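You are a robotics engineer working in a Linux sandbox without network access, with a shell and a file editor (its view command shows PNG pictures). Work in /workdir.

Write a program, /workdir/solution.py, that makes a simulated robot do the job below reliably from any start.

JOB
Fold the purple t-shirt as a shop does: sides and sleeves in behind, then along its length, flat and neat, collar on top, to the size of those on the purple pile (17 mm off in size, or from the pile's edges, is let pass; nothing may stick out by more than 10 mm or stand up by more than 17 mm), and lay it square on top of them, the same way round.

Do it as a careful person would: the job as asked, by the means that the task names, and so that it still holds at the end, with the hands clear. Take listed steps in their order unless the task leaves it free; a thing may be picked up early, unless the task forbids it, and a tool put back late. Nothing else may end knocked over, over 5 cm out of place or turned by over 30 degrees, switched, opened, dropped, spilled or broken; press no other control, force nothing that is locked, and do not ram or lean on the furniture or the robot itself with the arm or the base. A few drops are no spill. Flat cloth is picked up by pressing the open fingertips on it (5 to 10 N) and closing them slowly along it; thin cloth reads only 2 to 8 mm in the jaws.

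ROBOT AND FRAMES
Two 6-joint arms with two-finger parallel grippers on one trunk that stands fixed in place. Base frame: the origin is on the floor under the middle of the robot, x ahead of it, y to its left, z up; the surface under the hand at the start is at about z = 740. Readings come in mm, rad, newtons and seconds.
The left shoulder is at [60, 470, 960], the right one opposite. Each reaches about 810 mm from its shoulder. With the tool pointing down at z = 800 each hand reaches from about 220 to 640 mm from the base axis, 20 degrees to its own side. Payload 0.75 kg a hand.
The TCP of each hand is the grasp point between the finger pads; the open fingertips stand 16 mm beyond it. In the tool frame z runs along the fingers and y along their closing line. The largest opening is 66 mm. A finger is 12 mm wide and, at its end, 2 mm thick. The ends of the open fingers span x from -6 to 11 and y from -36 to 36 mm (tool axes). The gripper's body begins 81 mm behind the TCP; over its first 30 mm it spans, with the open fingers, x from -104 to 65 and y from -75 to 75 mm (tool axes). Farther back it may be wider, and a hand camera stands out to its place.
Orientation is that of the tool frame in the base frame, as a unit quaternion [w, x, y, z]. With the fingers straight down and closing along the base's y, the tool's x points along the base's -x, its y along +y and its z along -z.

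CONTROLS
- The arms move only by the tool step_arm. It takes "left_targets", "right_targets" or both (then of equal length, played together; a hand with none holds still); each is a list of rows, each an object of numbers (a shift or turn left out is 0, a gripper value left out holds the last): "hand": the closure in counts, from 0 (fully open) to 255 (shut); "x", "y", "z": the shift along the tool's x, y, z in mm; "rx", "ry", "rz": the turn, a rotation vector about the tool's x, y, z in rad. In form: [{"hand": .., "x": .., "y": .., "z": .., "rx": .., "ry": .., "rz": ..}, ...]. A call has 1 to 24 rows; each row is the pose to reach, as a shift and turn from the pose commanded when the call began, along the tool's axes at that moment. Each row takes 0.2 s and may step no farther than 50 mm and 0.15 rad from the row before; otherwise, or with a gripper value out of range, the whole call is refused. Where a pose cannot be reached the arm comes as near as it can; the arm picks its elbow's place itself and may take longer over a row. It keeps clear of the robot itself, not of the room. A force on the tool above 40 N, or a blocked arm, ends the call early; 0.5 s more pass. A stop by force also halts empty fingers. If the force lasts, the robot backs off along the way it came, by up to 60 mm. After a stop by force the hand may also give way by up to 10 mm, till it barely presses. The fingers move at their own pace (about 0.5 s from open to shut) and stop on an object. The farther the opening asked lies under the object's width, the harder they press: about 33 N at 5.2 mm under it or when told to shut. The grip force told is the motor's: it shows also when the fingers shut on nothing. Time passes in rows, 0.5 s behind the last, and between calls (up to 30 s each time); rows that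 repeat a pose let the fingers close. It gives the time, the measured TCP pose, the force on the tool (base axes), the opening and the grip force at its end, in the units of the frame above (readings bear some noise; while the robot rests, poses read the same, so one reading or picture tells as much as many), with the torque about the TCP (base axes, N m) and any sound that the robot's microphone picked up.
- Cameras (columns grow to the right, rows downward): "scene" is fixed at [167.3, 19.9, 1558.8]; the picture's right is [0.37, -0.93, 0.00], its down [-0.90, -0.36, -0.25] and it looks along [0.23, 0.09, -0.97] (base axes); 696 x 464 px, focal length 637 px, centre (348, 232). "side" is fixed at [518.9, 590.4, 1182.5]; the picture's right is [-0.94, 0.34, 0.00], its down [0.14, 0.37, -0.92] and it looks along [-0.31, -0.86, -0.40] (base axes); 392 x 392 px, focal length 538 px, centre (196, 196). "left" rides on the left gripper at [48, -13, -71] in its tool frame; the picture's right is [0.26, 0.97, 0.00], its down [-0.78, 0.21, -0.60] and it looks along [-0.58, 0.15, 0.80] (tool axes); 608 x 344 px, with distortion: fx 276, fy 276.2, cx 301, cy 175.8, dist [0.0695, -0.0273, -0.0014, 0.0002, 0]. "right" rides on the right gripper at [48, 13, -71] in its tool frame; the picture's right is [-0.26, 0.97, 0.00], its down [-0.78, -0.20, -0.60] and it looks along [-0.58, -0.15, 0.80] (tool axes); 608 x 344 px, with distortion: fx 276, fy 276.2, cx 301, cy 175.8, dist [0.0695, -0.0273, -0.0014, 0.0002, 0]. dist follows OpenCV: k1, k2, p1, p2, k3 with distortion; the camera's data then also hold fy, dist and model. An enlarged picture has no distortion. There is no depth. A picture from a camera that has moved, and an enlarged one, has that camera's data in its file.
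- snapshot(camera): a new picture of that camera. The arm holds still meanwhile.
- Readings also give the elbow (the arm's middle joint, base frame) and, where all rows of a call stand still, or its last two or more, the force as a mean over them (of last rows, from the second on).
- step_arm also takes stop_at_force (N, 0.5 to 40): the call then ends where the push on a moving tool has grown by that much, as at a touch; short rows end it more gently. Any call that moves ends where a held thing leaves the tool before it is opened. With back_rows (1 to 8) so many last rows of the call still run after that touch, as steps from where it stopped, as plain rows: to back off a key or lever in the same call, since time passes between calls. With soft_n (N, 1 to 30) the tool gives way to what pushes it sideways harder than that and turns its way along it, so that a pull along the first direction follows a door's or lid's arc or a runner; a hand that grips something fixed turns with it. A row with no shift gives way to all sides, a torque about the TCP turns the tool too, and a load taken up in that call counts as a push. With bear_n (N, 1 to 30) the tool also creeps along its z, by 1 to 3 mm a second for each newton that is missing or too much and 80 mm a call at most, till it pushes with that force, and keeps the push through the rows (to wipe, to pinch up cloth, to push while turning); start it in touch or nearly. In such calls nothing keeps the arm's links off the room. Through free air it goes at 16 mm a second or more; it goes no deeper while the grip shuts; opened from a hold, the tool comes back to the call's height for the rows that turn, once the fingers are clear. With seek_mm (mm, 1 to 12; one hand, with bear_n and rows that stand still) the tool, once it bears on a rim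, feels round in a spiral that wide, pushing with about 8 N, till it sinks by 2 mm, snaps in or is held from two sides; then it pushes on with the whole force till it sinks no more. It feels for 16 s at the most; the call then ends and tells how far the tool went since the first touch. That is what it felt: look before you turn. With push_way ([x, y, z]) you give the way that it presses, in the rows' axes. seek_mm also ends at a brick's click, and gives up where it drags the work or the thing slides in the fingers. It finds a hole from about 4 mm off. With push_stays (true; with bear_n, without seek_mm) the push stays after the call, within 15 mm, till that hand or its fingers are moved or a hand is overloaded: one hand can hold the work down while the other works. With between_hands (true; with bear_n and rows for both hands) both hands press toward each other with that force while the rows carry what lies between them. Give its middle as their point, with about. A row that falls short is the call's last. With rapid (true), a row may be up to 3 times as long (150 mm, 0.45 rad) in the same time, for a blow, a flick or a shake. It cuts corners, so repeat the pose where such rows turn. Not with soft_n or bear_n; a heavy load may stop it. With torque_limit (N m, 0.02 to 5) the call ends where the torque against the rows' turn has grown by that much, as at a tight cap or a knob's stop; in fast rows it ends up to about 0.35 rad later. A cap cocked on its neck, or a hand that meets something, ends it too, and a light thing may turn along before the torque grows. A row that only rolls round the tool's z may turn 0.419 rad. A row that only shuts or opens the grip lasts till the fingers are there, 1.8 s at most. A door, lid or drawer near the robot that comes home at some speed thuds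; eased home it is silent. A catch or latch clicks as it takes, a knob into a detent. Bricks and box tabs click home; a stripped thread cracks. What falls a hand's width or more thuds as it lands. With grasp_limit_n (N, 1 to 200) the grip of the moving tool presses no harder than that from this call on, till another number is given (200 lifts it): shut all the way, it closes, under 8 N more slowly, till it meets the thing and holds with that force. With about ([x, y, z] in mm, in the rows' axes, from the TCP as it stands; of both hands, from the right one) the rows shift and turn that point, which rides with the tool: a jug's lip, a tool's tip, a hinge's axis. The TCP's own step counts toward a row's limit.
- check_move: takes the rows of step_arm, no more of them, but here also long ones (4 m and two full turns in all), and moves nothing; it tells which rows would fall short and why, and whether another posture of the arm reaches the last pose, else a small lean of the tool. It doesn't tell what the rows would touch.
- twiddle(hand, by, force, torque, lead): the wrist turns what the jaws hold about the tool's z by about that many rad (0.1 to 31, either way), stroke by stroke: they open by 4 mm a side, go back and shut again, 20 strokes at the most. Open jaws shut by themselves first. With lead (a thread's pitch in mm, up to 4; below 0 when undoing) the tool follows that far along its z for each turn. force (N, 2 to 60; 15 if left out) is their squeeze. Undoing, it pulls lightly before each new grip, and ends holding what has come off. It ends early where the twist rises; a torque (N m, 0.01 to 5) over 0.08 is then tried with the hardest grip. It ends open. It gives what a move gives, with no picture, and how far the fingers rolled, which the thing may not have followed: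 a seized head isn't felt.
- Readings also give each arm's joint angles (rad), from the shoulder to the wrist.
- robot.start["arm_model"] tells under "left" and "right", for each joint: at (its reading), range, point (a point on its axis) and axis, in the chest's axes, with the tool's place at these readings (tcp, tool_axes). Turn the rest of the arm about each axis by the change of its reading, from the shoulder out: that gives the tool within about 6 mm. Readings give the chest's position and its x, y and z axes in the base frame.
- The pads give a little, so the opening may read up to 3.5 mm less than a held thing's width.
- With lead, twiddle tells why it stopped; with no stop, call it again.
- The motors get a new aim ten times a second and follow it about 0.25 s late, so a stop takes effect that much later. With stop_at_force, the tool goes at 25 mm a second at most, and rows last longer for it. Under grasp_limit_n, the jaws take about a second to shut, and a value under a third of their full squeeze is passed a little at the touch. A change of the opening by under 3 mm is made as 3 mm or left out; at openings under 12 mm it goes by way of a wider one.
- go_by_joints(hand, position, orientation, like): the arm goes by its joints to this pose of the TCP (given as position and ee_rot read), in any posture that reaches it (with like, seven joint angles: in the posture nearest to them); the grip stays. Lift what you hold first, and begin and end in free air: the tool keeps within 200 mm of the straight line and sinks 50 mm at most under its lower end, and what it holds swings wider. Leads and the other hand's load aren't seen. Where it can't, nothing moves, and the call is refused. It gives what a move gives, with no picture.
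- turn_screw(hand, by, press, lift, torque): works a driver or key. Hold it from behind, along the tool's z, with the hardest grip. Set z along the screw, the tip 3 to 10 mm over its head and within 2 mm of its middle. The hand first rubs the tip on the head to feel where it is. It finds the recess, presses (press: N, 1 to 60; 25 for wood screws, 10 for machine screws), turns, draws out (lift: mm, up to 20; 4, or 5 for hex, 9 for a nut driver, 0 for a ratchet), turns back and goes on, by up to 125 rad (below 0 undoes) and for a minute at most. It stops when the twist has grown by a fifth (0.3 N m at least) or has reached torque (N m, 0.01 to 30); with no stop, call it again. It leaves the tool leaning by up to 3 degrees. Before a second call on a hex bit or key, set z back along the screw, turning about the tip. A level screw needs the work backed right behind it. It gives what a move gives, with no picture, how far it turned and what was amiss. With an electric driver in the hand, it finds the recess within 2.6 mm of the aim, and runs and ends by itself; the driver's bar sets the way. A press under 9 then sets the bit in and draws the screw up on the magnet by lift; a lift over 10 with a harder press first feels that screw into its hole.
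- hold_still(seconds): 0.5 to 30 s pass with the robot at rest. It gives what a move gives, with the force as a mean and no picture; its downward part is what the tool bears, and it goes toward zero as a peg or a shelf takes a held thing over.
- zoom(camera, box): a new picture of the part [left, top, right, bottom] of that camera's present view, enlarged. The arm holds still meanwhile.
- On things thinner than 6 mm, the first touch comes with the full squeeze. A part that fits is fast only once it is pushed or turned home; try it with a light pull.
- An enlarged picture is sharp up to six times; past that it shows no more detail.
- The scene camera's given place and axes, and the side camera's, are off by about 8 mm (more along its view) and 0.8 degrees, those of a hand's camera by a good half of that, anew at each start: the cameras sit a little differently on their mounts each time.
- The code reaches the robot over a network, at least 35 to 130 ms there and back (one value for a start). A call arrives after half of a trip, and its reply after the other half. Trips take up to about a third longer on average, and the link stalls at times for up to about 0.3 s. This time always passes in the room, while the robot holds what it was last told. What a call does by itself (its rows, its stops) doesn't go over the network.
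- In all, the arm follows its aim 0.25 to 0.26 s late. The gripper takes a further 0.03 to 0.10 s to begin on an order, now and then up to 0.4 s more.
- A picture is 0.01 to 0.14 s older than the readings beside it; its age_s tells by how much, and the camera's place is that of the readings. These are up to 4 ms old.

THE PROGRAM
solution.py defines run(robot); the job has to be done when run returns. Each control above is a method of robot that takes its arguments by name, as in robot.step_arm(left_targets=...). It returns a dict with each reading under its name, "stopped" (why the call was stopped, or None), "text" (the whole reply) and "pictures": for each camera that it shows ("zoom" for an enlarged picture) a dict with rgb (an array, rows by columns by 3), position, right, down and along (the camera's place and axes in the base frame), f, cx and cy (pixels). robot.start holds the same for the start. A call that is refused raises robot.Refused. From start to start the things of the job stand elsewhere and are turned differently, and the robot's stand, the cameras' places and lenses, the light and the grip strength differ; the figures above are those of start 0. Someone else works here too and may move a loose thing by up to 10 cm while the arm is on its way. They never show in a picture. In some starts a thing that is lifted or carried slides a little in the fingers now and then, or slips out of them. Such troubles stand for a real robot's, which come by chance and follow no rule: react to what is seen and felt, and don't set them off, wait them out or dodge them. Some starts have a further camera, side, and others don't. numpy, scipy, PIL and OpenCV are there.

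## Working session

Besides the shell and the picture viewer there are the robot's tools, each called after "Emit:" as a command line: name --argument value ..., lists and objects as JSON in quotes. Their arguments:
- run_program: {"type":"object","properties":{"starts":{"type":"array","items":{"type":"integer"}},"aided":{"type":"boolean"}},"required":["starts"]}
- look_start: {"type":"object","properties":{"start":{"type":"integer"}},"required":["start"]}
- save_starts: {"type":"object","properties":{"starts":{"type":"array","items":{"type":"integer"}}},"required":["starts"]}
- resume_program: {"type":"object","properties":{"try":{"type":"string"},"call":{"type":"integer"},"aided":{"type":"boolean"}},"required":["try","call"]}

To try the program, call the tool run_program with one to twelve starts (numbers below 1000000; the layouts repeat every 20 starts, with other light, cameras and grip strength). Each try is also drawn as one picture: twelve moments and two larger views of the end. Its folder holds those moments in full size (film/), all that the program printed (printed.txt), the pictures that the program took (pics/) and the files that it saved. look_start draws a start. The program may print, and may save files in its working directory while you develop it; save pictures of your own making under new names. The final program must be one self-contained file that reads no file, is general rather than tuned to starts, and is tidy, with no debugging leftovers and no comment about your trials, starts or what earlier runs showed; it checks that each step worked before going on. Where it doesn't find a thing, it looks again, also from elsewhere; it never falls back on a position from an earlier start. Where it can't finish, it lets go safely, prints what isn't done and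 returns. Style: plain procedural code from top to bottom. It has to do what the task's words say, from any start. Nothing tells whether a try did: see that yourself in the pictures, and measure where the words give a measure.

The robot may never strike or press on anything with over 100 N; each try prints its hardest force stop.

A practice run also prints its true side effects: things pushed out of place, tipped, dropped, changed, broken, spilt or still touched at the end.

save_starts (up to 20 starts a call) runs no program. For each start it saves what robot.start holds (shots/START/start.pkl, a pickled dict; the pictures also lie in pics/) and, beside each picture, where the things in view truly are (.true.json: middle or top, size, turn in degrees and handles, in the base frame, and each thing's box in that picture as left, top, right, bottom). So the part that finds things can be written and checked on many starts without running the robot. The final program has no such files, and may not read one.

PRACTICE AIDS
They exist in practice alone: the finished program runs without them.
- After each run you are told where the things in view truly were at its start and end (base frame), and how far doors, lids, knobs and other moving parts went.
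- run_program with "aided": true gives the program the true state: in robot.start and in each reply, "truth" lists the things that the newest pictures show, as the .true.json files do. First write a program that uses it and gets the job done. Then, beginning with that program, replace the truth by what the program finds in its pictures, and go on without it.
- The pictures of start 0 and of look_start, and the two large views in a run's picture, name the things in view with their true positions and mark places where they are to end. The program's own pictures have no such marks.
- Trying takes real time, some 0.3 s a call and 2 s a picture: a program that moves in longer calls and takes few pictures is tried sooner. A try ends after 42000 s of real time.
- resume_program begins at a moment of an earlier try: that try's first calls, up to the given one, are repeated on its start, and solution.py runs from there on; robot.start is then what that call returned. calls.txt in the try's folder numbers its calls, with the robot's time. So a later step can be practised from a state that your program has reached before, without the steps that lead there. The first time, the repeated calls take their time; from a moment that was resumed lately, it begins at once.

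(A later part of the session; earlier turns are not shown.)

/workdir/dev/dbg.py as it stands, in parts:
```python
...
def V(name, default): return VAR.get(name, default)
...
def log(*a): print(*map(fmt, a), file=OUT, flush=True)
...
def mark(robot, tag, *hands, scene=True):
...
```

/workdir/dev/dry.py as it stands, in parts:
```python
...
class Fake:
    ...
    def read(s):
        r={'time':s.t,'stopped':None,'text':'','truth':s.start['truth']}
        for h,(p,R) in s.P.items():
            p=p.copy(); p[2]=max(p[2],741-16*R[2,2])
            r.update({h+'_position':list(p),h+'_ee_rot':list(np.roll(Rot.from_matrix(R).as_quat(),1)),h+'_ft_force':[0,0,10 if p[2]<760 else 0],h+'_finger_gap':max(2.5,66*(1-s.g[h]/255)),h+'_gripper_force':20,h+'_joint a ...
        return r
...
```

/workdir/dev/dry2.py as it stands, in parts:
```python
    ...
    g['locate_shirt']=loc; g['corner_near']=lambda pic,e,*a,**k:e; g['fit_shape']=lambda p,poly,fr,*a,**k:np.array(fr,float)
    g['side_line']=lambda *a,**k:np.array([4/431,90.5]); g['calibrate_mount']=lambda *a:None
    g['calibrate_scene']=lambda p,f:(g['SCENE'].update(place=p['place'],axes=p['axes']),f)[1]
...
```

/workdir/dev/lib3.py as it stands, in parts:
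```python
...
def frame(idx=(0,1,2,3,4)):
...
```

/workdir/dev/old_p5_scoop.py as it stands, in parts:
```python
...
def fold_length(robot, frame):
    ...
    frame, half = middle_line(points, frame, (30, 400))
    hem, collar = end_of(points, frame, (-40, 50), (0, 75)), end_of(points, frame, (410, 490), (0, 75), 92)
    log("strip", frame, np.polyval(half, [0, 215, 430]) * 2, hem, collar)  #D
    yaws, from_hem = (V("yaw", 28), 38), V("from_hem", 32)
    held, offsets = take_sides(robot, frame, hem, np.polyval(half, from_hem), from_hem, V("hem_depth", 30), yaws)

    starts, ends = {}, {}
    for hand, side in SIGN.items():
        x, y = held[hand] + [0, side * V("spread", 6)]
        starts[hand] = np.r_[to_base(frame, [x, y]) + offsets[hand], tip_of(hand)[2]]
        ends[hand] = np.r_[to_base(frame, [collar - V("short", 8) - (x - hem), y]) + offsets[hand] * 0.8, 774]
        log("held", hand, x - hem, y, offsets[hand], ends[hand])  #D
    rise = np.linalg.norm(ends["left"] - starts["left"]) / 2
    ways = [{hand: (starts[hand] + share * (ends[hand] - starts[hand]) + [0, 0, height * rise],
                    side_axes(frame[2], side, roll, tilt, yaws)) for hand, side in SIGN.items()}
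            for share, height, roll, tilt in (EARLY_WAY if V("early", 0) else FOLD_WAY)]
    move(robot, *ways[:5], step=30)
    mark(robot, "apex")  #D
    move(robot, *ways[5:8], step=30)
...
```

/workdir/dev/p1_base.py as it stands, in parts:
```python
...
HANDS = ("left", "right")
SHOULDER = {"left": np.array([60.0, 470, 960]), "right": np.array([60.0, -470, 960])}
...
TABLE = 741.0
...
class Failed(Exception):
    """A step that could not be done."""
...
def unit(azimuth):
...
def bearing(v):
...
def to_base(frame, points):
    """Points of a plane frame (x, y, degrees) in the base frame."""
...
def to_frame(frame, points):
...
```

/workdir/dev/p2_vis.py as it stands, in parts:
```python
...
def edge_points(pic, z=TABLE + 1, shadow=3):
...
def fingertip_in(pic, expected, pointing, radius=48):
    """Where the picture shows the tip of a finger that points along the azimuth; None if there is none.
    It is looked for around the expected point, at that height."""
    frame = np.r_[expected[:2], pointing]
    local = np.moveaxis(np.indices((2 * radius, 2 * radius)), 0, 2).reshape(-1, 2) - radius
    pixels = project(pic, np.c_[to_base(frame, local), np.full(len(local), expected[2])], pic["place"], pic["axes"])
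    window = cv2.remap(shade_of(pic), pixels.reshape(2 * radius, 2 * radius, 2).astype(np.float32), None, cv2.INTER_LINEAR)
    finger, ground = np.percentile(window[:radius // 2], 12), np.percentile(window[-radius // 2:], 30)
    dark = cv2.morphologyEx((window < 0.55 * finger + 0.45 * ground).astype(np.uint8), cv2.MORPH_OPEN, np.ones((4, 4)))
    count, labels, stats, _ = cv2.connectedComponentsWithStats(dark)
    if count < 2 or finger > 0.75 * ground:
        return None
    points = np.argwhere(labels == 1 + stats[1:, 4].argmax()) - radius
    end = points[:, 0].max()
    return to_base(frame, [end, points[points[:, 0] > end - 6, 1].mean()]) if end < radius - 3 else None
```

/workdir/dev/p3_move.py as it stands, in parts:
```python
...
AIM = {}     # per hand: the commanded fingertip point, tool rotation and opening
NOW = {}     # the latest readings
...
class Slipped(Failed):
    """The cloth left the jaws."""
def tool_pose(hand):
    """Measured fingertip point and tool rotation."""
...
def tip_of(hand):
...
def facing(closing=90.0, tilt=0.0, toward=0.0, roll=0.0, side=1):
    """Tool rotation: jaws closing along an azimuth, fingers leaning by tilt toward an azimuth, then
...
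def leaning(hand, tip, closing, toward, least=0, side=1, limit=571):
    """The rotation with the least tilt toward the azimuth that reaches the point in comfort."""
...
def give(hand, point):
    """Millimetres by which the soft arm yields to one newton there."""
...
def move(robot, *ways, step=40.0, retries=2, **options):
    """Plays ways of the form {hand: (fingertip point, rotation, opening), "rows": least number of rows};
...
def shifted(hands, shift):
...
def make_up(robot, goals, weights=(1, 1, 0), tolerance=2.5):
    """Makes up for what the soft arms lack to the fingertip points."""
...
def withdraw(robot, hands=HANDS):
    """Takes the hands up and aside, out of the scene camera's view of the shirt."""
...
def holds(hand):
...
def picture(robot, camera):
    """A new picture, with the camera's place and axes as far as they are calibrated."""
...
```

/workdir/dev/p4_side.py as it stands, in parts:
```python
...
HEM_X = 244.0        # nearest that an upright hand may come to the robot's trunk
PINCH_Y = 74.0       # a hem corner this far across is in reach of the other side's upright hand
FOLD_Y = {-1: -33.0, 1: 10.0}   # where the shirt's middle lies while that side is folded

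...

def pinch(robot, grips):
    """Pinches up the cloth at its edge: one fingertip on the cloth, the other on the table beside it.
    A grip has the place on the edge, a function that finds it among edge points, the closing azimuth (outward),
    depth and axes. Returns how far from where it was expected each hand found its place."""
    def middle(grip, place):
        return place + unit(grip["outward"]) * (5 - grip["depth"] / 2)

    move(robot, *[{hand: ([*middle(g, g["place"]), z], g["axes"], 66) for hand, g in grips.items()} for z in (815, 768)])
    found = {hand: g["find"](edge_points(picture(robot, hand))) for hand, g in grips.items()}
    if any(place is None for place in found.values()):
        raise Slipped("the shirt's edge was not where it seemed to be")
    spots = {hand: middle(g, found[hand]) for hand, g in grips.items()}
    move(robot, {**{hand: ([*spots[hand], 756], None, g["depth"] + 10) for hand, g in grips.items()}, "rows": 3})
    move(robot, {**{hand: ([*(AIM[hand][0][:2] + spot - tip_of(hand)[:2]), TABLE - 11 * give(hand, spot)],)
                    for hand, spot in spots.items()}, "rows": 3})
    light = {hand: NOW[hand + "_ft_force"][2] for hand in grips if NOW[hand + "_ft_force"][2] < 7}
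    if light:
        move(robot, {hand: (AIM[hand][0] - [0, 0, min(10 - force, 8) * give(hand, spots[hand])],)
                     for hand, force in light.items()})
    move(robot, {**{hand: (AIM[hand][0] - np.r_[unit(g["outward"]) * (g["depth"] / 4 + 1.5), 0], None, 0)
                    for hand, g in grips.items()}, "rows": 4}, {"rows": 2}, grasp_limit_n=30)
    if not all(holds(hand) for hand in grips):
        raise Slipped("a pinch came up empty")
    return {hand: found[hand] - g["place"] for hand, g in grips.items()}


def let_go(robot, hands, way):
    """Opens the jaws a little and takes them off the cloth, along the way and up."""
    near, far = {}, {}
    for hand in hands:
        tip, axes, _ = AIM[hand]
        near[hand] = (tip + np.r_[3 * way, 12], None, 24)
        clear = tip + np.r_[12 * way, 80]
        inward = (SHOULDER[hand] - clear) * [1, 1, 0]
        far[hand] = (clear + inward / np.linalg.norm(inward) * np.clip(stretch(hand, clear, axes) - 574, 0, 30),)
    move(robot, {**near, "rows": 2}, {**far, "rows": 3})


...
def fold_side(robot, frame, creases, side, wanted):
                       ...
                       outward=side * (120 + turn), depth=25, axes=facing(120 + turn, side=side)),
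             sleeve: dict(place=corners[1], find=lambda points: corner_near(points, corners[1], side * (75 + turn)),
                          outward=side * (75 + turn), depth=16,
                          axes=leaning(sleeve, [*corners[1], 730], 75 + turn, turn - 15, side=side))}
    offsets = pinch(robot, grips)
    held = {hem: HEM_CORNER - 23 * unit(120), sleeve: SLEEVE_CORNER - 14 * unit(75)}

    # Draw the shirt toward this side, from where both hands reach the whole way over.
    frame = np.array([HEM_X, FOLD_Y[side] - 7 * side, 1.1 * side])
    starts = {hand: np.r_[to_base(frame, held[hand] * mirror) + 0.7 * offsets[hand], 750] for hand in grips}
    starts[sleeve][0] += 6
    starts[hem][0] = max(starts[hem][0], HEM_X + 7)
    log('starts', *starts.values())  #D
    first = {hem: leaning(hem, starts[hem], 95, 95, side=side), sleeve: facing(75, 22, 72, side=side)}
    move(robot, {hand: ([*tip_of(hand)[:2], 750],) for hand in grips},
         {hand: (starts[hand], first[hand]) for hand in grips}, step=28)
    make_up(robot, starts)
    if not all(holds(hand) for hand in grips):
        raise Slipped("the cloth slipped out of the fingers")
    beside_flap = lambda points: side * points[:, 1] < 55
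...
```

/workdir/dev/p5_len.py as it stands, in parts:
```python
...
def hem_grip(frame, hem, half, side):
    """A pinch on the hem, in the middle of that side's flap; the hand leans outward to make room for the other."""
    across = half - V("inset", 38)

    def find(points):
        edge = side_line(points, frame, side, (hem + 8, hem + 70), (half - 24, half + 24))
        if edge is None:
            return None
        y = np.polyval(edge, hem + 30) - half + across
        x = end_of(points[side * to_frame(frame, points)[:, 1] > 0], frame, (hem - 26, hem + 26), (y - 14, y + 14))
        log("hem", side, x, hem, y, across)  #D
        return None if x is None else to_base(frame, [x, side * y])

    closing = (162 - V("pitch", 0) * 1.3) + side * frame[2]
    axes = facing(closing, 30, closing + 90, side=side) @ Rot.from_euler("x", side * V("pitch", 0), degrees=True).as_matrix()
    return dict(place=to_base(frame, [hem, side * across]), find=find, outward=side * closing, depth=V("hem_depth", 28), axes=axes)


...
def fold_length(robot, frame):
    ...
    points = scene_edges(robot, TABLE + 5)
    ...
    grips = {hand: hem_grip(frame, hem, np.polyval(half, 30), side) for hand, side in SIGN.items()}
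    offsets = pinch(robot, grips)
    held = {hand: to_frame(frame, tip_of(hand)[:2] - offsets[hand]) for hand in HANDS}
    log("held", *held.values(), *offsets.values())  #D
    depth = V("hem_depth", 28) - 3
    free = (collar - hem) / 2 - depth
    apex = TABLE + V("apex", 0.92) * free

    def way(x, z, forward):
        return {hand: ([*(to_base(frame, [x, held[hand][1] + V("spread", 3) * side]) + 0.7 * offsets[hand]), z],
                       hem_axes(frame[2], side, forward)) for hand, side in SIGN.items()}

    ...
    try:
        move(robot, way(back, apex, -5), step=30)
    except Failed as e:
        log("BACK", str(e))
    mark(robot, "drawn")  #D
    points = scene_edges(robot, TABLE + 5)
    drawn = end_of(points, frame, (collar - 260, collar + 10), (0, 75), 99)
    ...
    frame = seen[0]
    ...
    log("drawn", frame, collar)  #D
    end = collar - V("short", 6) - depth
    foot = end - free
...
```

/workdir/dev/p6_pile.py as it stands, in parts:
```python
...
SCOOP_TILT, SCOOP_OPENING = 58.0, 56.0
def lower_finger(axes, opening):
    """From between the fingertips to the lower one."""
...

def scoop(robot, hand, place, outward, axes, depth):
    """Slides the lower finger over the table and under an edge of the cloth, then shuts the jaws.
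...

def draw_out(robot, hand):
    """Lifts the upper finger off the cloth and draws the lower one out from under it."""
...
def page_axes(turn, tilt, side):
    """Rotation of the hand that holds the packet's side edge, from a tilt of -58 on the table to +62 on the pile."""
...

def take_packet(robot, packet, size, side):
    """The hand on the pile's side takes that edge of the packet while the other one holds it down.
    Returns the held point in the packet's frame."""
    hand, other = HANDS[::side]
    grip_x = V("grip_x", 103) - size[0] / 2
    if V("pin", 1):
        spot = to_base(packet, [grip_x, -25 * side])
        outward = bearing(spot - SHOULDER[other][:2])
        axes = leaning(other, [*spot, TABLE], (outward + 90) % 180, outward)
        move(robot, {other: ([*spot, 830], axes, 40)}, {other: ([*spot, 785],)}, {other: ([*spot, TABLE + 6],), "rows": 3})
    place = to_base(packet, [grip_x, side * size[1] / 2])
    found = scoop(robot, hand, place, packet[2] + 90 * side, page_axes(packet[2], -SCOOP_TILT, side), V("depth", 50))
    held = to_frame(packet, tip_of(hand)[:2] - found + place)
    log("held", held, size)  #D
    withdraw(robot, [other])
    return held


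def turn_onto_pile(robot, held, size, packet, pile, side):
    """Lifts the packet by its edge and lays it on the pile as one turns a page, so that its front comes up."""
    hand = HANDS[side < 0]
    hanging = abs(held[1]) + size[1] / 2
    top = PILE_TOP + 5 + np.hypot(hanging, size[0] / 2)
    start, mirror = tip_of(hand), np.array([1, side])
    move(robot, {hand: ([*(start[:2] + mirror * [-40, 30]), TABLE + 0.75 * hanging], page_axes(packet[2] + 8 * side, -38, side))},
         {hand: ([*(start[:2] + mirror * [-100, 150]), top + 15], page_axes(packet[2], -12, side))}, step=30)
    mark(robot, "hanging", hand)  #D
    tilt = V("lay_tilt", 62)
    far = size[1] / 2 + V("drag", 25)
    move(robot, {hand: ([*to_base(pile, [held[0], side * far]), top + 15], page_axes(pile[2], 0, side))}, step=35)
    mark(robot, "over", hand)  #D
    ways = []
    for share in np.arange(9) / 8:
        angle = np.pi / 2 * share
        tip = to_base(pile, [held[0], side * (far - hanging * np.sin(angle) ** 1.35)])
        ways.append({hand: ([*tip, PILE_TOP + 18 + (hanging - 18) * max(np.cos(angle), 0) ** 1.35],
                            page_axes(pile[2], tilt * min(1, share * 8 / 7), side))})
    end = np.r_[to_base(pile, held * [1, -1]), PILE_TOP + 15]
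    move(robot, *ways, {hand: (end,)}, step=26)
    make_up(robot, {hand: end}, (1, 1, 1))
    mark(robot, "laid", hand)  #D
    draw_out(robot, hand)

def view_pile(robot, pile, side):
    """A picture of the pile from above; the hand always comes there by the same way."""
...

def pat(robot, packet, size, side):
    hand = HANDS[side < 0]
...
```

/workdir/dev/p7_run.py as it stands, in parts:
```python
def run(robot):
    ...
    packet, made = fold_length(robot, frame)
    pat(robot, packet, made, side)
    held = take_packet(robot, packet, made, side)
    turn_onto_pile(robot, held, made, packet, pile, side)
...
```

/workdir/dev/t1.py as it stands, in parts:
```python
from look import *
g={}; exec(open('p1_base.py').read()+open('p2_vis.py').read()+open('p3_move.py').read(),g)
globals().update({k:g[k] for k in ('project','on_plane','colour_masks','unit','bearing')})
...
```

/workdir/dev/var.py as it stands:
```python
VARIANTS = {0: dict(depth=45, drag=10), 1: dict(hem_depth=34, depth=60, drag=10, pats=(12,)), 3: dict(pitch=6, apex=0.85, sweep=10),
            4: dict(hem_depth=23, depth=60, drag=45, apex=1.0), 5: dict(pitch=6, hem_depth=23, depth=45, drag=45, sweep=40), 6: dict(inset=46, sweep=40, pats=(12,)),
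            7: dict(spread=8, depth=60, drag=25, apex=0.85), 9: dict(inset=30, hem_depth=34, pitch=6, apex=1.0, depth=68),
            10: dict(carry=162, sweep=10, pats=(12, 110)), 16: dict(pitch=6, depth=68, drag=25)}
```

View /workdir/pics/m.png

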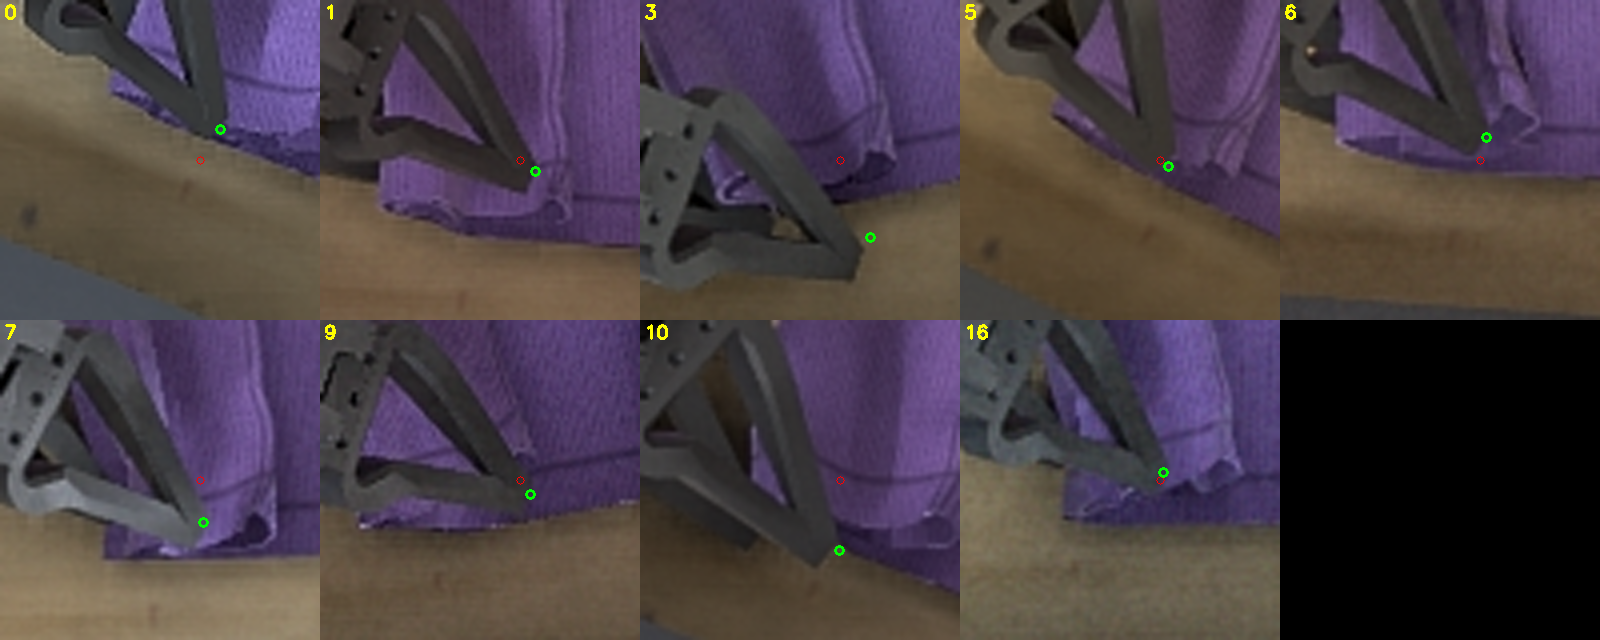

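```bash
cd /workdir/dev && tail -22 ../runs/018_start4/out.txt | grep -v "^  File\|^    " | cut -c1-230; python3 - <<'E'
from look import *
import re,glob
# all side pinches: z, Fz, gap of last line
for run in (17,18):
  for d in sorted(glob.glob(f'../runs/{run:03d}_*')):
    T=[l for l in open(d+'/out.txt') if 'fold_side>pinch' in l]
    o=[]
    for l in T:
        m=re.findall(r'\| (\w) \[(.*?)\] e=\[(.*?)\] F=\[(.*?)\] g=([\d.]+)',l)
        if len(m)==2 and max(float(x[4]) for x in m)<10: o+=[f"{x[0]} z{float(x[1].split(',')[2]):.0f} e{float(x[2].split(',')[2]):.0f} F{x[3].split(',')[2]} g{x[4]}" for x in m]
    print(d[8:],' | '.join(o))
E
```

```text
shirt [245.5, 91.4, 1.2]
corner [4.0, 3.2]
corner [0.4, 4.2]
  t=21.3 fold_side>pinch | l [258.3, -68.2, 770.7] e=[1.7, -2.8, 2.7] F=[-2, 3, 4] g=66.0 | r [586.2, -152.5, 768.3] e=[-2.2, 2.5, 0.3] F=[-14, -9, 3] g=66.0
corner [-0.0, -2.5]
corner [-1.4, -0.2]
  t=22.7 fold_side>pinch | l [257.8, -66.2, 757.6] e=[1.2, 1.6, 1.6] F=[-7, 16, 4] g=35.0 | r [589.3, -152.0, 762.3] e=[2.2, 3.2, 6.3] F=[3, 1, 4] g=25.8
  t=23.9 fold_side>pinch | l [259.1, -69.9, 737.0] e=[3.8, -0.4, 8.8] F=[-6, 16, 10] g=35.4 | r [590.5, -151.0, 744.9] e=[5.6, 7.3, 18.6] F=[0, 0, 13] g=25.8
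  t=25.7 fold_side>pinch | l [260.6, -69.8, 735.8] e=[1.6, -7.1, 7.6] F=[6, -18, 5] g=0.0 | r [589.3, -146.7, 744.9] e=[5.9, 6.4, 18.6] F=[-11, -7, 14] g=2.0
FAILED Traceback (most recent call last):
<run_path>.Slipped: a pinch came up empty

017_start0 l z741 e13 F 8 g1.7 | r z742 e15 F 14 g2.0 | l z743 e16 F 12 g2.0 | r z741 e13 F 8 g2.0
017_start1 l z741 e12 F 10 g2.1 | r z742 e15 F 13 g1.8 | l z743 e16 F 12 g2.1 | r z740 e11 F 8 g2.6
017_start10 l z745 e16 F 11 g1.7 | r z742 e15 F 12 g2.0 | l z743 e15 F 13 g1.5 | r z742 e14 F 10 g2.6
017_start16 l z741 e12 F 10 g1.7 | r z742 e14 F 12 g2.0 | l z742 e15 F 12 g2.0 | r z738 e9 F 7 g2.3
017_start3 l z744 e16 F 12 g2.1 | r z743 e16 F 10 g1.6 | l z744 e16 F 15 g1.8 | r z742 e14 F 12 g3.0
017_start4 l z736 e8 F 5 g0.0 | r z745 e18 F 13 g2.0
017_start5 l z743 e14 F 12 g2.0 | r z741 e14 F 14 g2.3 | l z742 e14 F 12 g1.9 | r z738 e9 F 6 g2.6
017_start6 l z743 e15 F 11 g2.4 | r z742 e16 F 13 g2.1 | l z743 e16 F 13 g1.8 | r z741 e13 F 10 g2.4
017_start7 l z743 e15 F 11 g2.1 | r z744 e18 F 14 g1.6 | l z744 e16 F 14 g1.3 | r z744 e16 F 12 g2.6
017_start9 l z741 e13 F 10 g2.4 | r z744 e17 F 12 g2.4 | l z743 e16 F 14 g1.9 | r z740 e12 F 10 g2.6
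018_start0 l z740 e12 F 8 g2.0 | r z742 e15 F 14 g2.0 | l z742 e15 F 12 g2.0 | r z741 e13 F 8 g2.0
018_start1 l z741 e12 F 10 g1.8 | r z742 e15 F 13 g2.1 | l z743 e15 F 12 g2.1 | r z740 e12 F 7 g2.6
018_start10 l z745 e16 F 12 g2.0 | r z742 e15 F 12 g1.7 | l z743 e15 F 12 g1.5 | r z742 e14 F 11 g2.6
018_start16 l z741 e12 F 11 g1.7 | r z741 e14 F 11 g2.0 | l z742 e15 F 12 g2.0 | r z738 e9 F 7 g2.3
018_start3 l z744 e16 F 12 g2.1 | r z743 e16 F 11 g1.6 | l z744 e16 F 15 g1.8 | r z742 e14 F 11 g2.8
018_start4 l z736 e8 F 5 g0.0 | r z745 e19 F 14 g2.0
018_start5 l z743 e15 F 12 g2.2 | r z741 e14 F 14 g2.3 | l z742 e15 F 13 g1.9 | r z738 e9 F 7 g2.5
018_start6 l z743 e15 F 11 g1.8 | r z743 e16 F 13 g2.1 | l z743 e16 F 15 g2.1 | r z741 e13 F 10 g2.4
018_start7 l z742 e14 F 10 g1.6 | r z744 e18 F 13 g1.6 | l z743 e16 F 14 g1.6 | r z744 e16 F 13 g2.6
018_start9 l z741 e13 F 11 g2.0 | r z744 e17 F 13 g2.2 | l z743 e16 F 14 g2.0 | r z740 e12 F 11 g2.7
```

```bash
cd /workdir/dev && python3 - <<'E'
s=open('p2_vis.py').read()
s=s.replace("points[:, 0] > end - 6","points[:, 0] > end - 12")
open('p2_vis.py','w').write(s)

s=open('p4_side.py').read()
old=s[s.index('def pinch('):s.index('def let_go(')]
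new='''def pinch(robot, grips, least_gap=0.7):
    """Pinches up the cloth at its edge: one fingertip on the cloth, the other on the table beside it.
    A grip has the place on the edge, a function that finds it among edge points, the closing azimuth (outward),
    depth and axes. Returns how far from where it was expected each hand found its place."""
    def middle(grip, place):
        return place + unit(grip["outward"]) * (5 - grip["depth"] / 2)

    offsets = {}
    move(robot, *[{hand: ([*middle(g, g["place"]), z], g["axes"], 66) for hand, g in grips.items()} for z in (815, 768)])
    for attempt in range(3):
        found = {hand: g["find"](edge_points(picture(robot, hand))) for hand, g in grips.items()}
        if any(place is None for place in found.values()):
            raise Slipped("the shirt's edge was not where it seemed to be")
        offsets = {**{hand: found[hand] - g["place"] for hand, g in grips.items()}, **offsets}
        spots = {hand: middle(g, found[hand]) for hand, g in grips.items()}
        move(robot, {**{hand: ([*spots[hand], 756], None, g["depth"] + 10) for hand, g in grips.items()}, "rows": 3})
        move(robot, {**{hand: ([*(AIM[hand][0][:2] + spot - tip_of(hand)[:2]), TABLE - 11 * give(hand, spot)],)
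                        for hand, spot in spots.items()}, "rows": 3})
        lack = {hand: 4 + (8 + 2 * attempt) * give(hand, spot) - (tip_of(hand) - AIM[hand][0])[2] for hand, spot in spots.items()}
        if max(lack.values()) > 1.5:
            move(robot, {hand: (AIM[hand][0] - [0, 0, np.clip(mm, 0, 10)],) for hand, mm in lack.items()})
        move(robot, {**{hand: (AIM[hand][0] - np.r_[unit(g["outward"]) * (g["depth"] / 4 + 1.5), 0], None, 0)
                        for hand, g in grips.items()}, "rows": 4}, {"rows": 2}, grasp_limit_n=30)
        grips = {hand: {**g, "depth": g["depth"] + 3} for hand, g in grips.items()
                 if NOW[hand + "_finger_gap"] < (0.7 if attempt else least_gap)}
        if not grips:
            return offsets
        log("again", *grips)  #D
        move(robot, {**{hand: (AIM[hand][0] + [0, 0, 10], None, g["depth"] + 10) for hand, g in grips.items()}, "rows": 3},
             {hand: ([*middle(g, found[hand]), 790], None, 66) for hand, g in grips.items()},
             {hand: ([*middle(g, found[hand]), 768],) for hand, g in grips.items()})
    raise Slipped("a pinch came up empty")


'''
s=s.replace(old,new)
s=s.replace('FOLD_Y = {-1: -33.0, 1: 10.0}   # where the shirt\'s middle lies while that side is folded','FOLD_AT = {-1: (244.0, -33.0), 1: (250.0, 17.0)}   # where the middle of the hem lies while that side is folded')
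s=s.replace('frame = np.array([HEM_X, FOLD_Y[side] - 7 * side, 1.1 * side])','frame = np.array([FOLD_AT[side][0], FOLD_AT[side][1] - 7 * side, 1.1 * side])')
s=s.replace('starts[hem][0] = max(starts[hem][0], HEM_X + 7)','starts[hem][0] = max(starts[hem][0], FOLD_AT[side][0] + 7)')
open('p4_side.py','w').write(s)

s=open('p5_len.py').read()
s=s.replace('V("inset", 38)','V("inset", 27)').replace('(162 - V("pitch", 0) * 1.3)','V("closing", 150)').replace('V("hem_depth", 28), axes','V("hem_depth", 38), axes')
s=s.replace('depth = V("hem_depth", 28) - 3','depth = V("hem_depth", 38) * np.cos(np.radians(180 - V("closing", 150))) - V("lost", 4)')
s=s.replace('offsets = pinch(robot, grips)','offsets = pinch(robot, grips, 3.0)')
s=s.replace('V("apex", 0.92)','V("apex", 0.87)').replace('V("spread", 3)','V("spread", 6)').replace('V("short", 6)','V("short", 8)')
s=s.replace('''    try:
        move(robot, way(back, apex, -5), step=30)
    except Failed as e:
        log("BACK", str(e))
''','''    move(robot, way(back, apex, -5), step=30)
''')
open('p5_len.py','w').write(s)

s=open('p6_pile.py').read()
old=s[s.index('def scoop('):s.index('def draw_out(')]
s=s.replace(old,'')
old=s[s.index('def take_packet('):s.index('def turn_onto_pile(')]
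new='''def take_packet(robot, packet, size, side):
    """The hand on the pile's side slides its lower finger under that edge of the packet, while the other one
    holds the packet down, and shuts. Returns the held point in the packet's frame."""
    hand, other = HANDS[::side]
    axes = page_axes(packet[2], -SCOOP_TILT, side)
    inward, sideways = unit(bearing(axes[:, 2])), unit(bearing(axes[:, 2]) + 90)
    depth = V("depth", 60)
    goal = to_base(packet, [V("grip_x", 112) - size[0] / 2, side * (size[1] / 2 - depth)])

    def lower_tip():
        return tip_of(hand) + lower_finger(tool_pose(hand)[1], SCOOP_OPENING)

    move(robot, *[{hand: (np.r_[goal - (depth + 30) * inward, z] - lower_finger(axes, SCOOP_OPENING), axes, SCOOP_OPENING)}
                  for z in (820, 775, 760)])
    free_gap = NOW[hand + "_finger_gap"]
    for _ in range(5):
        move(robot, shifted([hand], [0, 0, -25]), step=5, stop_at_force=8)
        if NOW[hand + "_finger_gap"] < free_gap - 0.25:
            break
    else:
        raise Failed("the table was not felt")
    upper = 2 * tip_of(hand) - lower_tip()
    seen = fingertip_in(picture(robot, "scene"), upper + [0, 0, TABLE + 1 - lower_tip()[2]], bearing(inward))
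    if seen is None:
        raise Failed("the fingers were not seen beside the packet")
    error = upper[:2] - seen
    log("error", error, lower_tip())  #D
    goal = goal + error

    spot = to_base(packet, [V("grip_x", 112) - size[0] / 2, -V("pin_y", 25) * side])
    outward = bearing(spot - SHOULDER[other][:2])
    move(robot, {other: ([*spot, 830], leaning(other, [*spot, TABLE], (outward + 90) % 180, outward), 40)},
         {other: ([*spot, 785],)}, {other: ([*spot, TABLE + 6],), "rows": 3})

    # The finger only skims the table, and moves from side to side so that the cloth does not cling to it.
    edge = AIM[hand][0] + np.r_[goal - (depth + 6) * inward - lower_tip()[:2], 0]
    strokes = int(depth / V("stroke", 6))
    ways = [{hand: (edge + np.r_[(depth + 6) * k / strokes * inward + V("sway", 14) * (-1) ** k * (k < strokes) * sideways,
                                 np.interp(k / strokes, [0.3, 0.8], [0, V("rise", 4)])],), "rows": 2} for k in range(1, strokes + 1)]
    move(robot, {hand: (edge,), "rows": 4})
    move(robot, *ways)
    make_up(robot, {hand: tip_of(hand) + np.r_[goal - lower_tip()[:2], 0]}, tolerance=4)
    log("scoop", to_frame([*goal, bearing(inward)], lower_tip()[:2]), lower_tip()[2])  #D
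    mark(robot, "under")  #D
    move(robot, {hand: ([*(lower_tip()[:2] + V("shove", 2) * inward), tip_of(hand)[2] - 4], None, 0), "rows": 4}, {"rows": 2}, grasp_limit_n=30)
    if not holds(hand):
        raise Slipped("the fingers did not get under the cloth")
    held = to_frame(packet, tip_of(hand)[:2] - error)
    log("held", held, size, NOW[hand + "_finger_gap"])  #D
    withdraw(robot, [other])
    mark(robot, "scooped")  #D
    return held


'''
s=s.replace(old,new)
s=s[:s.index('def pat(')]
s=s.replace('''    mark(robot, "hanging", hand)  #D''','''    move(robot, {"right": ([330, -60, 900], facing(180, 62, 90))}); mark(robot, "hanging", "right")  #D''')
s=s.replace('''    mark(robot, "over", hand)  #D
''','').replace('''    mark(robot, "laid", hand)  #D
''','''    mark(robot, "laid", hand, scene=False)  #D
''')
open('p6_pile.py','w').write(s)
s=open('p7_run.py').read()
s=s.replace('    pat(robot, packet, made, side)\n','''    view_pile(robot, pile, side); mark(robot, "before", "left", scene=False)
    withdraw(robot, ["left"])
''')
open('p7_run.py','w').write(s)
open('var.py','w').write('''VARIANTS = {0: dict(), 1: dict(sway=0), 3: dict(grip_x=100, hem_depth=34), 4: dict(grip_x=124, hem_depth=42),
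            5: dict(depth=45, stroke=5, hem_depth=34, closing=155), 6: dict(depth=72, pin_y=35, hem_depth=42, sweep=40),
            7: dict(drag=45, sweep=10), 9: dict(sway=20, stroke=4, pitch=4, closing=145), 10: dict(grip_x=124, depth=45, pitch=4, closing=145),
            16: dict(grip_x=100, depth=72, pin_y=35, sweep=40), 17: dict(sway=0, grip_x=124, spread=10), 18: dict(drag=45, sway=20, stroke=4, depth=50, spread=10)}
''')
s=open('dry2.py').read()
s=s.replace("g['calibrate_mount']=","g['fingertip_in']=lambda p,e,*a:e[:2]; g['calibrate_mount']=")
open('dry2.py','w').write(s)
E
./mk.sh; CL=12 python3 dry2.py 0 9 17 18
```

```text
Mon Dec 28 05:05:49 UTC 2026
start 0
  call 11 run>fold_side>pinch left to [248. -68. 756.] err 0 jmargin 0.21 wrist 570 q6 1.24 clear 4
  call 12 run>fold_side>pinch left to [248. -68. 728.] err 0 jmargin 0.16 wrist 570 q6 1.19 clear 4
  call 13 run>fold_side>pinch left to [252. -61. 728.] err 0 jmargin 0.17 wrist 568 q6 1.17 clear 5
  call 14 run>fold_side left to [ 253. -173.  750.] err 0 jmargin 0.15 wrist 570 q6 0.71 clear 8
  call 24 run>fold_side>pinch right to [251.  62. 756.] err 0 jmargin 0.23 wrist 566 q6 1.22 clear 7
  call 25 run>fold_side>pinch right to [251.  62. 729.] err 0 jmargin 0.18 wrist 566 q6 1.17 clear 7
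  call 26 run>fold_side>pinch right to [255.  56. 729.] err 0 jmargin 0.19 wrist 565 q6 1.15 clear 8
  call 27 run>fold_side right to [259. 157. 750.] err 0 jmargin 0.16 wrist 568 q6 0.78 clear 11
  call 37 run>fold_length>pinch left to [537.  71. 756.] err 11 jmargin 0.00 wrist 611 q6 0.72 clear 58
  call 37 run>fold_length>pinch right to [539. -40. 756.] err 26 jmargin 0.00 wrist 633 q6 0.77 clear 58
  call 38 run>fold_length>pinch left to [537.  71. 726.] err 16 jmargin 0.00 wrist 612 q6 1.24 clear 43
  call 38 run>fold_length>pinch right to [539. -40. 725.] err 32 jmargin 0.00 wrist 634 q6 1.19 clear 43
  call 39 run>fold_length>pinch left to [537.  71. 723.] err 17 jmargin 0.00 wrist 613 q6 1.23 clear 43
  call 39 run>fold_length>pinch right to [539. -40. 722.] err 32 jmargin 0.00 wrist 635 q6 1.19 clear 43
  call 40 run>fold_length>pinch left to [548.  66. 723.] err 25 jmargin 0.00 wrist 624 q6 1.21 clear 43
  call 40 run>fold_length>pinch right to [550. -34. 722.] err 40 jmargin 0.00 wrist 646 q6 1.16 clear 43
  call 41 run>fold_length left to [241.  66. 899.] err 23 jmargin 0.00 wrist 628 q6 0.56 clear 43
  call 41 run>fold_length right to [243. -46. 899.] err 39 jmargin 0.00 wrist 650 q6 0.59 clear 43Traceback (most recent call last):
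  File "/workdir/dev/dry2.py", line 16, in <module>
    print('start',n); g['run'](f); print(' time',round(f.t),'calls',f.calls)
                      ~~~~~~~~^^^
  File "sol", line 932, in run
  File "sol", line 869, in run
  File "sol", line 734, in fold_length
  File "/workdir/dev/dry2.py", line 15, in <lambda>
    g['edge_points']=edges; E=iter([-8,436,-8,-8,275,275,52,275]); g['end_of']=lambda p,f,span,*a:next(E)
                                                                                                  ~~~~^^^
StopIteration
```

```bash
cd /workdir/dev && sed -i 's/max(2.5,66/max(3.5,66/' dry.py && CL=3 python3 dry2.py 0 9 17 18 2>&1 | grep -v "fold_side>pinch"; CL=16 python3 dry2.py 0 9 2>&1 | grep "fold_length"
```

```text
start 0
  call 51 run>turn_onto_pile left to [314. 193. 967.] err 0 jmargin 0.61 wrist 389 q6 0.22 clear 46
 time 125 calls 58
start 9
  call 52 run>turn_onto_pile left to [314. 193. 967.] err 0 jmargin 0.61 wrist 389 q6 0.22 clear 46
 time 127 calls 59
start 17
  call 51 run>turn_onto_pile left to [326. 193. 967.] err 0 jmargin 0.59 wrist 398 q6 0.25 clear 46
 time 124 calls 58
start 18
  call 51 run>turn_onto_pile left to [314. 203. 975.] err 0 jmargin 0.63 wrist 382 q6 0.24 clear 49
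 time 126 calls 58
```

Emit:
run_program --starts '[0,1,3,4,5,6,7,9,10,16,17,18]' --aided true

```text
start 0: the program ran to its end; ended at 139 s after 128 calls; force stops 0; side effects: none; picture: runs/019_start0/film.png
truly, at the start (base frame, mm): purple t-shirt middle [431.0, 20.0, 742.0], its own corners (two of the hem, then the upper outer ends) [[200.0, -147.0, 742.0], [200.0, 186.0, 742.0], [546.0, 272.0, 743.0], [546.0, -232.0, 743.0]], the middle of its top edge [634.0, 20.0, 742.0], 100% lying open; folded purple t-shirt middle [380.0, 494.0, 771.0], turned -59.0 degrees; folded purple t-shirt middle [392.0, 489.0, 750.0], turned -62.0 degrees
truly, at the end (base frame, mm): purple t-shirt middle [366.0, 498.0, 798.0], its own corners (two of the hem, then the upper outer ends) [[387.0, 537.0, 783.0], [454.0, 521.0, 791.0], [372.0, 550.0, 801.0], [410.0, 467.0, 803.0]], the middle of its top edge [437.0, 566.0, 783.0], 25% lying open; folded purple t-shirt middle [380.0, 494.0, 771.0], turned -59.0 degrees; folded purple t-shirt middle [392.0, 489.0, 750.0], turned -62.0 degrees; confetti tube middle [570.0, -474.0, 845.0], turned -95.0 degrees

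start 1: the program ran to its end; ended at 136 s after 125 calls; force stops 0; side effects: none; picture: runs/019_start1/film.png
truly, at the start (base frame, mm): purple t-shirt middle [431.0, 20.0, 742.0], its own corners (two of the hem, then the upper outer ends) [[200.0, -147.0, 742.0], [200.0, 186.0, 742.0], [546.0, 272.0, 743.0], [546.0, -232.0, 743.0]], the middle of its top edge [634.0, 20.0, 742.0], 100% lying open; folded purple t-shirt middle [449.0, 488.0, 771.0], turned -88.0 degrees; folded purple t-shirt middle [460.0, 482.0, 750.0], turned -90.0 degrees
truly, at the end (base frame, mm): purple t-shirt middle [445.0, 497.0, 798.0], its own corners (two of the hem, then the upper outer ends) [[506.0, 524.0, 783.0], [543.0, 467.0, 784.0], [477.0, 540.0, 801.0], [473.0, 470.0, 802.0]], the middle of its top edge [541.0, 511.0, 783.0], 27% lying open; folded purple t-shirt middle [449.0, 488.0, 771.0], turned -88.0 degrees; folded purple t-shirt middle [460.0, 482.0, 750.0], turned -90.0 degrees; confetti tube middle [570.0, -474.0, 845.0], turned -95.0 degrees; confetti tube middle [575.0, -557.0, 845.0], turned -88.0 degrees

start 3: the program ran to its end; ended at 133 s after 110 calls; force stops 0; side effects: none; picture: runs/019_start3/film.png
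truly, at the start (base frame, mm): purple t-shirt middle [431.0, 20.0, 742.0], its own corners (two of the hem, then the upper outer ends) [[200.0, -147.0, 742.0], [200.0, 186.0, 742.0], [546.0, 272.0, 743.0], [546.0, -232.0, 743.0]], the middle of its top edge [634.0, 20.0, 742.0], 100% lying open; folded purple t-shirt middle [357.0, 418.0, 771.0], turned -108.0 degrees; confetti tube middle [570.0, -474.0, 845.0], turned -95.0 degrees; folded purple t-shirt middle [363.0, 409.0, 750.0], turned -111.0 degrees
truly, at the end (base frame, mm): purple t-shirt middle [346.0, 416.0, 799.0], its own corners (two of the hem, then the upper outer ends) [[438.0, 457.0, 783.0], [411.0, 385.0, 785.0], [388.0, 457.0, 802.0], [348.0, 347.0, 812.0]], the middle of its top edge [451.0, 392.0, 783.0], 26% lying open; folded purple t-shirt middle [357.0, 418.0, 771.0], turned -108.0 degrees; folded purple t-shirt middle [363.0, 409.0, 750.0], turned -111.0 degrees; confetti tube middle [570.0, -474.0, 845.0], turned -95.0 degrees; confetti tube middle [575.0, -557.0, 845.0], turned -88.0 degrees

start 4: the program ran to its end; ended at 157 s after 126 calls; force stops 0; side effects: none; picture: runs/019_start4/film.png
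truly, at the start (base frame, mm): purple t-shirt middle [431.0, 20.0, 742.0], its own corners (two of the hem, then the upper outer ends) [[200.0, -147.0, 742.0], [200.0, 186.0, 742.0], [546.0, 272.0, 743.0], [546.0, -232.0, 743.0]], the middle of its top edge [634.0, 20.0, 742.0], 100% lying open; confetti tube middle [570.0, -474.0, 845.0], turned -95.0 degrees; folded purple t-shirt middle [319.0, 380.0, 771.0], turned -68.0 degrees; folded purple t-shirt middle [332.0, 377.0, 750.0], turned -70.0 degrees; bubble tub middle [568.0, -467.0, 1172.0], turned -89.0 degrees; confetti tube middle [575.0, -557.0, 845.0], turned -88.0 degrees
truly, at the end (base frame, mm): purple t-shirt middle [292.0, 387.0, 796.0], its own corners (two of the hem, then the upper outer ends) [[336.0, 507.0, 742.0], [390.0, 420.0, 788.0], [296.0, 443.0, 795.0], [320.0, 351.0, 797.0]], the middle of its top edge [369.0, 442.0, 787.0], 26% lying open; folded purple t-shirt middle [319.0, 380.0, 771.0], turned -68.0 degrees; folded purple t-shirt middle [332.0, 377.0, 750.0], turned -70.0 degrees; confetti tube middle [570.0, -474.0, 845.0], turned -95.0 degrees; bubble tub middle [568.0, -467.0, 1172.0], turned -89.0 degrees; confetti tube middle [575.0, -557.0, 845.0], turned -88.0 degrees

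start 5: the program ran to its end; ended at 137 s after 109 calls; force stops 0; side effects: none; picture: runs/019_start5/film.png
truly, at the start (base frame, mm): purple t-shirt middle [431.0, 20.0, 742.0], its own corners (two of the hem, then the upper outer ends) [[200.0, -147.0, 742.0], [200.0, 186.0, 742.0], [546.0, 272.0, 743.0], [546.0, -232.0, 743.0]], the middle of its top edge [634.0, 20.0, 742.0], 100% lying open; folded purple t-shirt middle [416.0, 475.0, 771.0], turned -118.0 degrees; folded purple t-shirt middle [420.0, 468.0, 750.0], turned -121.0 degrees
truly, at the end (base frame, mm): purple t-shirt middle [420.0, 493.0, 792.0], its own corners (two of the hem, then the upper outer ends) [[546.0, 515.0, 785.0], [487.0, 399.0, 792.0], [461.0, 510.0, 787.0], [406.0, 456.0, 791.0]], the middle of its top edge [513.0, 446.0, 789.0], 29% lying open; folded purple t-shirt middle [416.0, 475.0, 771.0], turned -118.0 degrees; folded purple t-shirt middle [420.0, 468.0, 750.0], turned -121.0 degrees; confetti tube middle [570.0, -474.0, 845.0], turned -95.0 degrees; bubble tub middle [568.0, -467.0, 1172.0], turned -89.0 degrees; confetti tube middle [575.0, -557.0, 845.0], turned -88.0 degrees

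start 6: the program ran to its end; ended at 142 s after 126 calls; force stops 0; side effects: none; picture: runs/019_start6/film.png
truly, at the start (base frame, mm): purple t-shirt middle [431.0, 20.0, 742.0], its own corners (two of the hem, then the upper outer ends) [[200.0, -147.0, 742.0], [200.0, 186.0, 742.0], [546.0, 272.0, 743.0], [546.0, -232.0, 743.0]], the middle of its top edge [634.0, 20.0, 742.0], 100% lying open; folded purple t-shirt middle [321.0, 401.0, 771.0], turned -94.0 degrees; folded purple t-shirt middle [331.0, 388.0, 750.0], turned -97.0 degrees; confetti tube middle [570.0, -474.0, 845.0], turned -95.0 degrees
truly, at the end (base frame, mm): purple t-shirt middle [308.0, 417.0, 799.0], its own corners (two of the hem, then the upper outer ends) [[396.0, 491.0, 776.0], [408.0, 359.0, 787.0], [344.0, 455.0, 802.0], [323.0, 374.0, 800.0]], the middle of its top edge [407.0, 420.0, 790.0], 26% lying open; folded purple t-shirt middle [321.0, 401.0, 771.0], turned -94.0 degrees; folded purple t-shirt middle [331.0, 388.0, 750.0], turned -97.0 degrees; confetti tube middle [570.0, -474.0, 845.0], turned -95.0 degrees; confetti tube middle [575.0, -557.0, 845.0], turned -88.0 degrees

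start 7: the program ran to its end; ended at 135 s after 127 calls; force stops 0; side effects: none; picture: runs/019_start7/film.png
truly, at the start (base frame, mm): purple t-shirt middle [431.0, 20.0, 742.0], its own corners (two of the hem, then the upper outer ends) [[200.0, -147.0, 742.0], [200.0, 186.0, 742.0], [546.0, 272.0, 743.0], [546.0, -232.0, 743.0]], the middle of its top edge [634.0, 20.0, 742.0], 100% lying open; confetti tube middle [570.0, -474.0, 845.0], turned -95.0 degrees; folded purple t-shirt middle [378.0, 486.0, 771.0], turned -71.0 degrees
truly, at the end (base frame, mm): purple t-shirt middle [385.0, 495.0, 796.0], its own corners (two of the hem, then the upper outer ends) [[442.0, 583.0, 783.0], [478.0, 493.0, 785.0], [399.0, 547.0, 800.0], [423.0, 461.0, 811.0]], the middle of its top edge [477.0, 540.0, 782.0], 28% lying open; folded purple t-shirt middle [378.0, 486.0, 771.0], turned -71.0 degrees; folded purple t-shirt middle [391.0, 485.0, 750.0], turned -74.0 degrees; confetti tube middle [570.0, -474.0, 845.0], turned -95.0 degrees

start 9: the program ran to its end; ended at 144 s after 109 calls; force stops 0; side effects: none; picture: runs/019_start9/film.png
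truly, at the start (base frame, mm): purple t-shirt middle [431.0, 20.0, 742.0], its own corners (two of the hem, then the upper outer ends) [[200.0, -147.0, 742.0], [200.0, 186.0, 742.0], [546.0, 272.0, 743.0], [546.0, -232.0, 743.0]], the middle of its top edge [634.0, 20.0, 742.0], 100% lying open; folded purple t-shirt middle [361.0, 522.0, 771.0], turned -75.0 degrees; folded purple t-shirt middle [374.0, 524.0, 750.0], turned -77.0 degrees; confetti tube middle [570.0, -474.0, 845.0], turned -95.0 degrees
truly, at the end (base frame, mm): purple t-shirt middle [361.0, 529.0, 798.0], its own corners (two of the hem, then the upper outer ends) [[386.0, 570.0, 783.0], [462.0, 527.0, 785.0], [388.0, 573.0, 803.0], [401.0, 500.0, 806.0]], the middle of its top edge [453.0, 570.0, 783.0], 27% lying open; folded purple t-shirt middle [361.0, 522.0, 771.0], turned -75.0 degrees; folded purple t-shirt middle [374.0, 524.0, 750.0], turned -77.0 degrees; confetti tube middle [570.0, -474.0, 845.0], turned -95.0 degrees; confetti tube middle [575.0, -557.0, 845.0], turned -88.0 degrees

start 10: the program ran to its end; ended at 137 s after 109 calls; force stops 0; side effects: none; picture: runs/019_start10/film.png
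truly, at the start (base frame, mm): purple t-shirt middle [431.0, 20.0, 742.0], its own corners (two of the hem, then the upper outer ends) [[200.0, -147.0, 742.0], [200.0, 186.0, 742.0], [546.0, 272.0, 743.0], [546.0, -232.0, 743.0]], the middle of its top edge [634.0, 20.0, 742.0], 100% lying open; folded purple t-shirt middle [385.0, 513.0, 771.0], turned -82.0 degrees; folded purple t-shirt middle [399.0, 512.0, 750.0], turned -85.0 degrees; bubble tub middle [568.0, -467.0, 1172.0], turned -89.0 degrees
truly, at the end (base frame, mm): purple t-shirt middle [390.0, 515.0, 796.0], its own corners (two of the hem, then the upper outer ends) [[468.0, 625.0, 742.0], [494.0, 479.0, 791.0], [414.0, 558.0, 788.0], [407.0, 471.0, 799.0]], the middle of its top edge [495.0, 525.0, 783.0], 29% lying open; folded purple t-shirt middle [385.0, 513.0, 771.0], turned -82.0 degrees; folded purple t-shirt middle [399.0, 512.0, 750.0], turned -85.0 degrees; confetti tube middle [570.0, -474.0, 845.0], turned -95.0 degrees; bubble tub middle [568.0, -467.0, 1172.0], turned -89.0 degrees; confetti tube middle [575.0, -557.0, 845.0], turned -88.0 degrees

start 16: the simulator could not run this start; take another

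start 17: the program ran to its end; ended at 145 s after 111 calls; force stops 0; side effects: none; picture: runs/019_start17/film.png
truly, at the start (base frame, mm): purple t-shirt middle [431.0, 20.0, 742.0], its own corners (two of the hem, then the upper outer ends) [[200.0, -147.0, 742.0], [200.0, 186.0, 742.0], [546.0, 272.0, 743.0], [546.0, -232.0, 743.0]], the middle of its top edge [634.0, 20.0, 742.0], 100% lying open; confetti tube middle [570.0, -474.0, 845.0], turned -95.0 degrees; bubble tub middle [568.0, -467.0, 1172.0], turned -89.0 degrees; folded purple t-shirt middle [306.0, 505.0, 771.0], turned -95.0 degrees; confetti tube middle [575.0, -557.0, 845.0], turned -88.0 degrees; folded purple t-shirt middle [316.0, 492.0, 750.0], turned -97.0 degrees
truly, at the end (base frame, mm): purple t-shirt middle [305.0, 526.0, 800.0], its own corners (two of the hem, then the upper outer ends) [[416.0, 560.0, 783.0], [403.0, 489.0, 787.0], [339.0, 562.0, 800.0], [307.0, 481.0, 796.0]], the middle of its top edge [409.0, 529.0, 790.0], 25% lying open; folded purple t-shirt middle [306.0, 505.0, 771.0], turned -95.0 degrees; folded purple t-shirt middle [316.0, 492.0, 750.0], turned -97.0 degrees; confetti tube middle [570.0, -474.0, 845.0], turned -95.0 degrees; bubble tub middle [568.0, -467.0, 1172.0], turned -89.0 degrees; confetti tube middle [575.0, -557.0, 845.0], turned -88.0 degrees

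start 18: the program ran to its end; ended at 119 s after 98 calls; force stops 0; side effects: wk tee is still touched; picture: runs/019_start18/film.png
truly, at the start (base frame, mm): purple t-shirt middle [431.0, 20.0, 742.0], its own corners (two of the hem, then the upper outer ends) [[200.0, -147.0, 742.0], [200.0, 186.0, 742.0], [546.0, 272.0, 743.0], [546.0, -232.0, 743.0]], the middle of its top edge [634.0, 20.0, 742.0], 100% lying open; confetti tube middle [570.0, -474.0, 845.0], turned -95.0 degrees; folded purple t-shirt middle [463.0, 511.0, 771.0], turned -79.0 degrees; folded purple t-shirt middle [476.0, 512.0, 750.0], turned -81.0 degrees
truly, at the end (base frame, mm): purple t-shirt middle [320.0, 53.0, 789.0], its own corners (two of the hem, then the upper outer ends) [[433.0, 52.0, 745.0], [392.0, 111.0, 766.0], [354.0, 39.0, 764.0], [324.0, 72.0, 824.0]], the middle of its top edge [407.0, 78.0, 763.0], 21% lying open; confetti tube middle [570.0, -474.0, 845.0], turned -95.0 degrees; confetti tube middle [575.0, -557.0, 845.0], turned -88.0 degrees
SHORT 119.3 ['_run_code', 'turn_onto_pile']
FAILED a pose was out of reach
```

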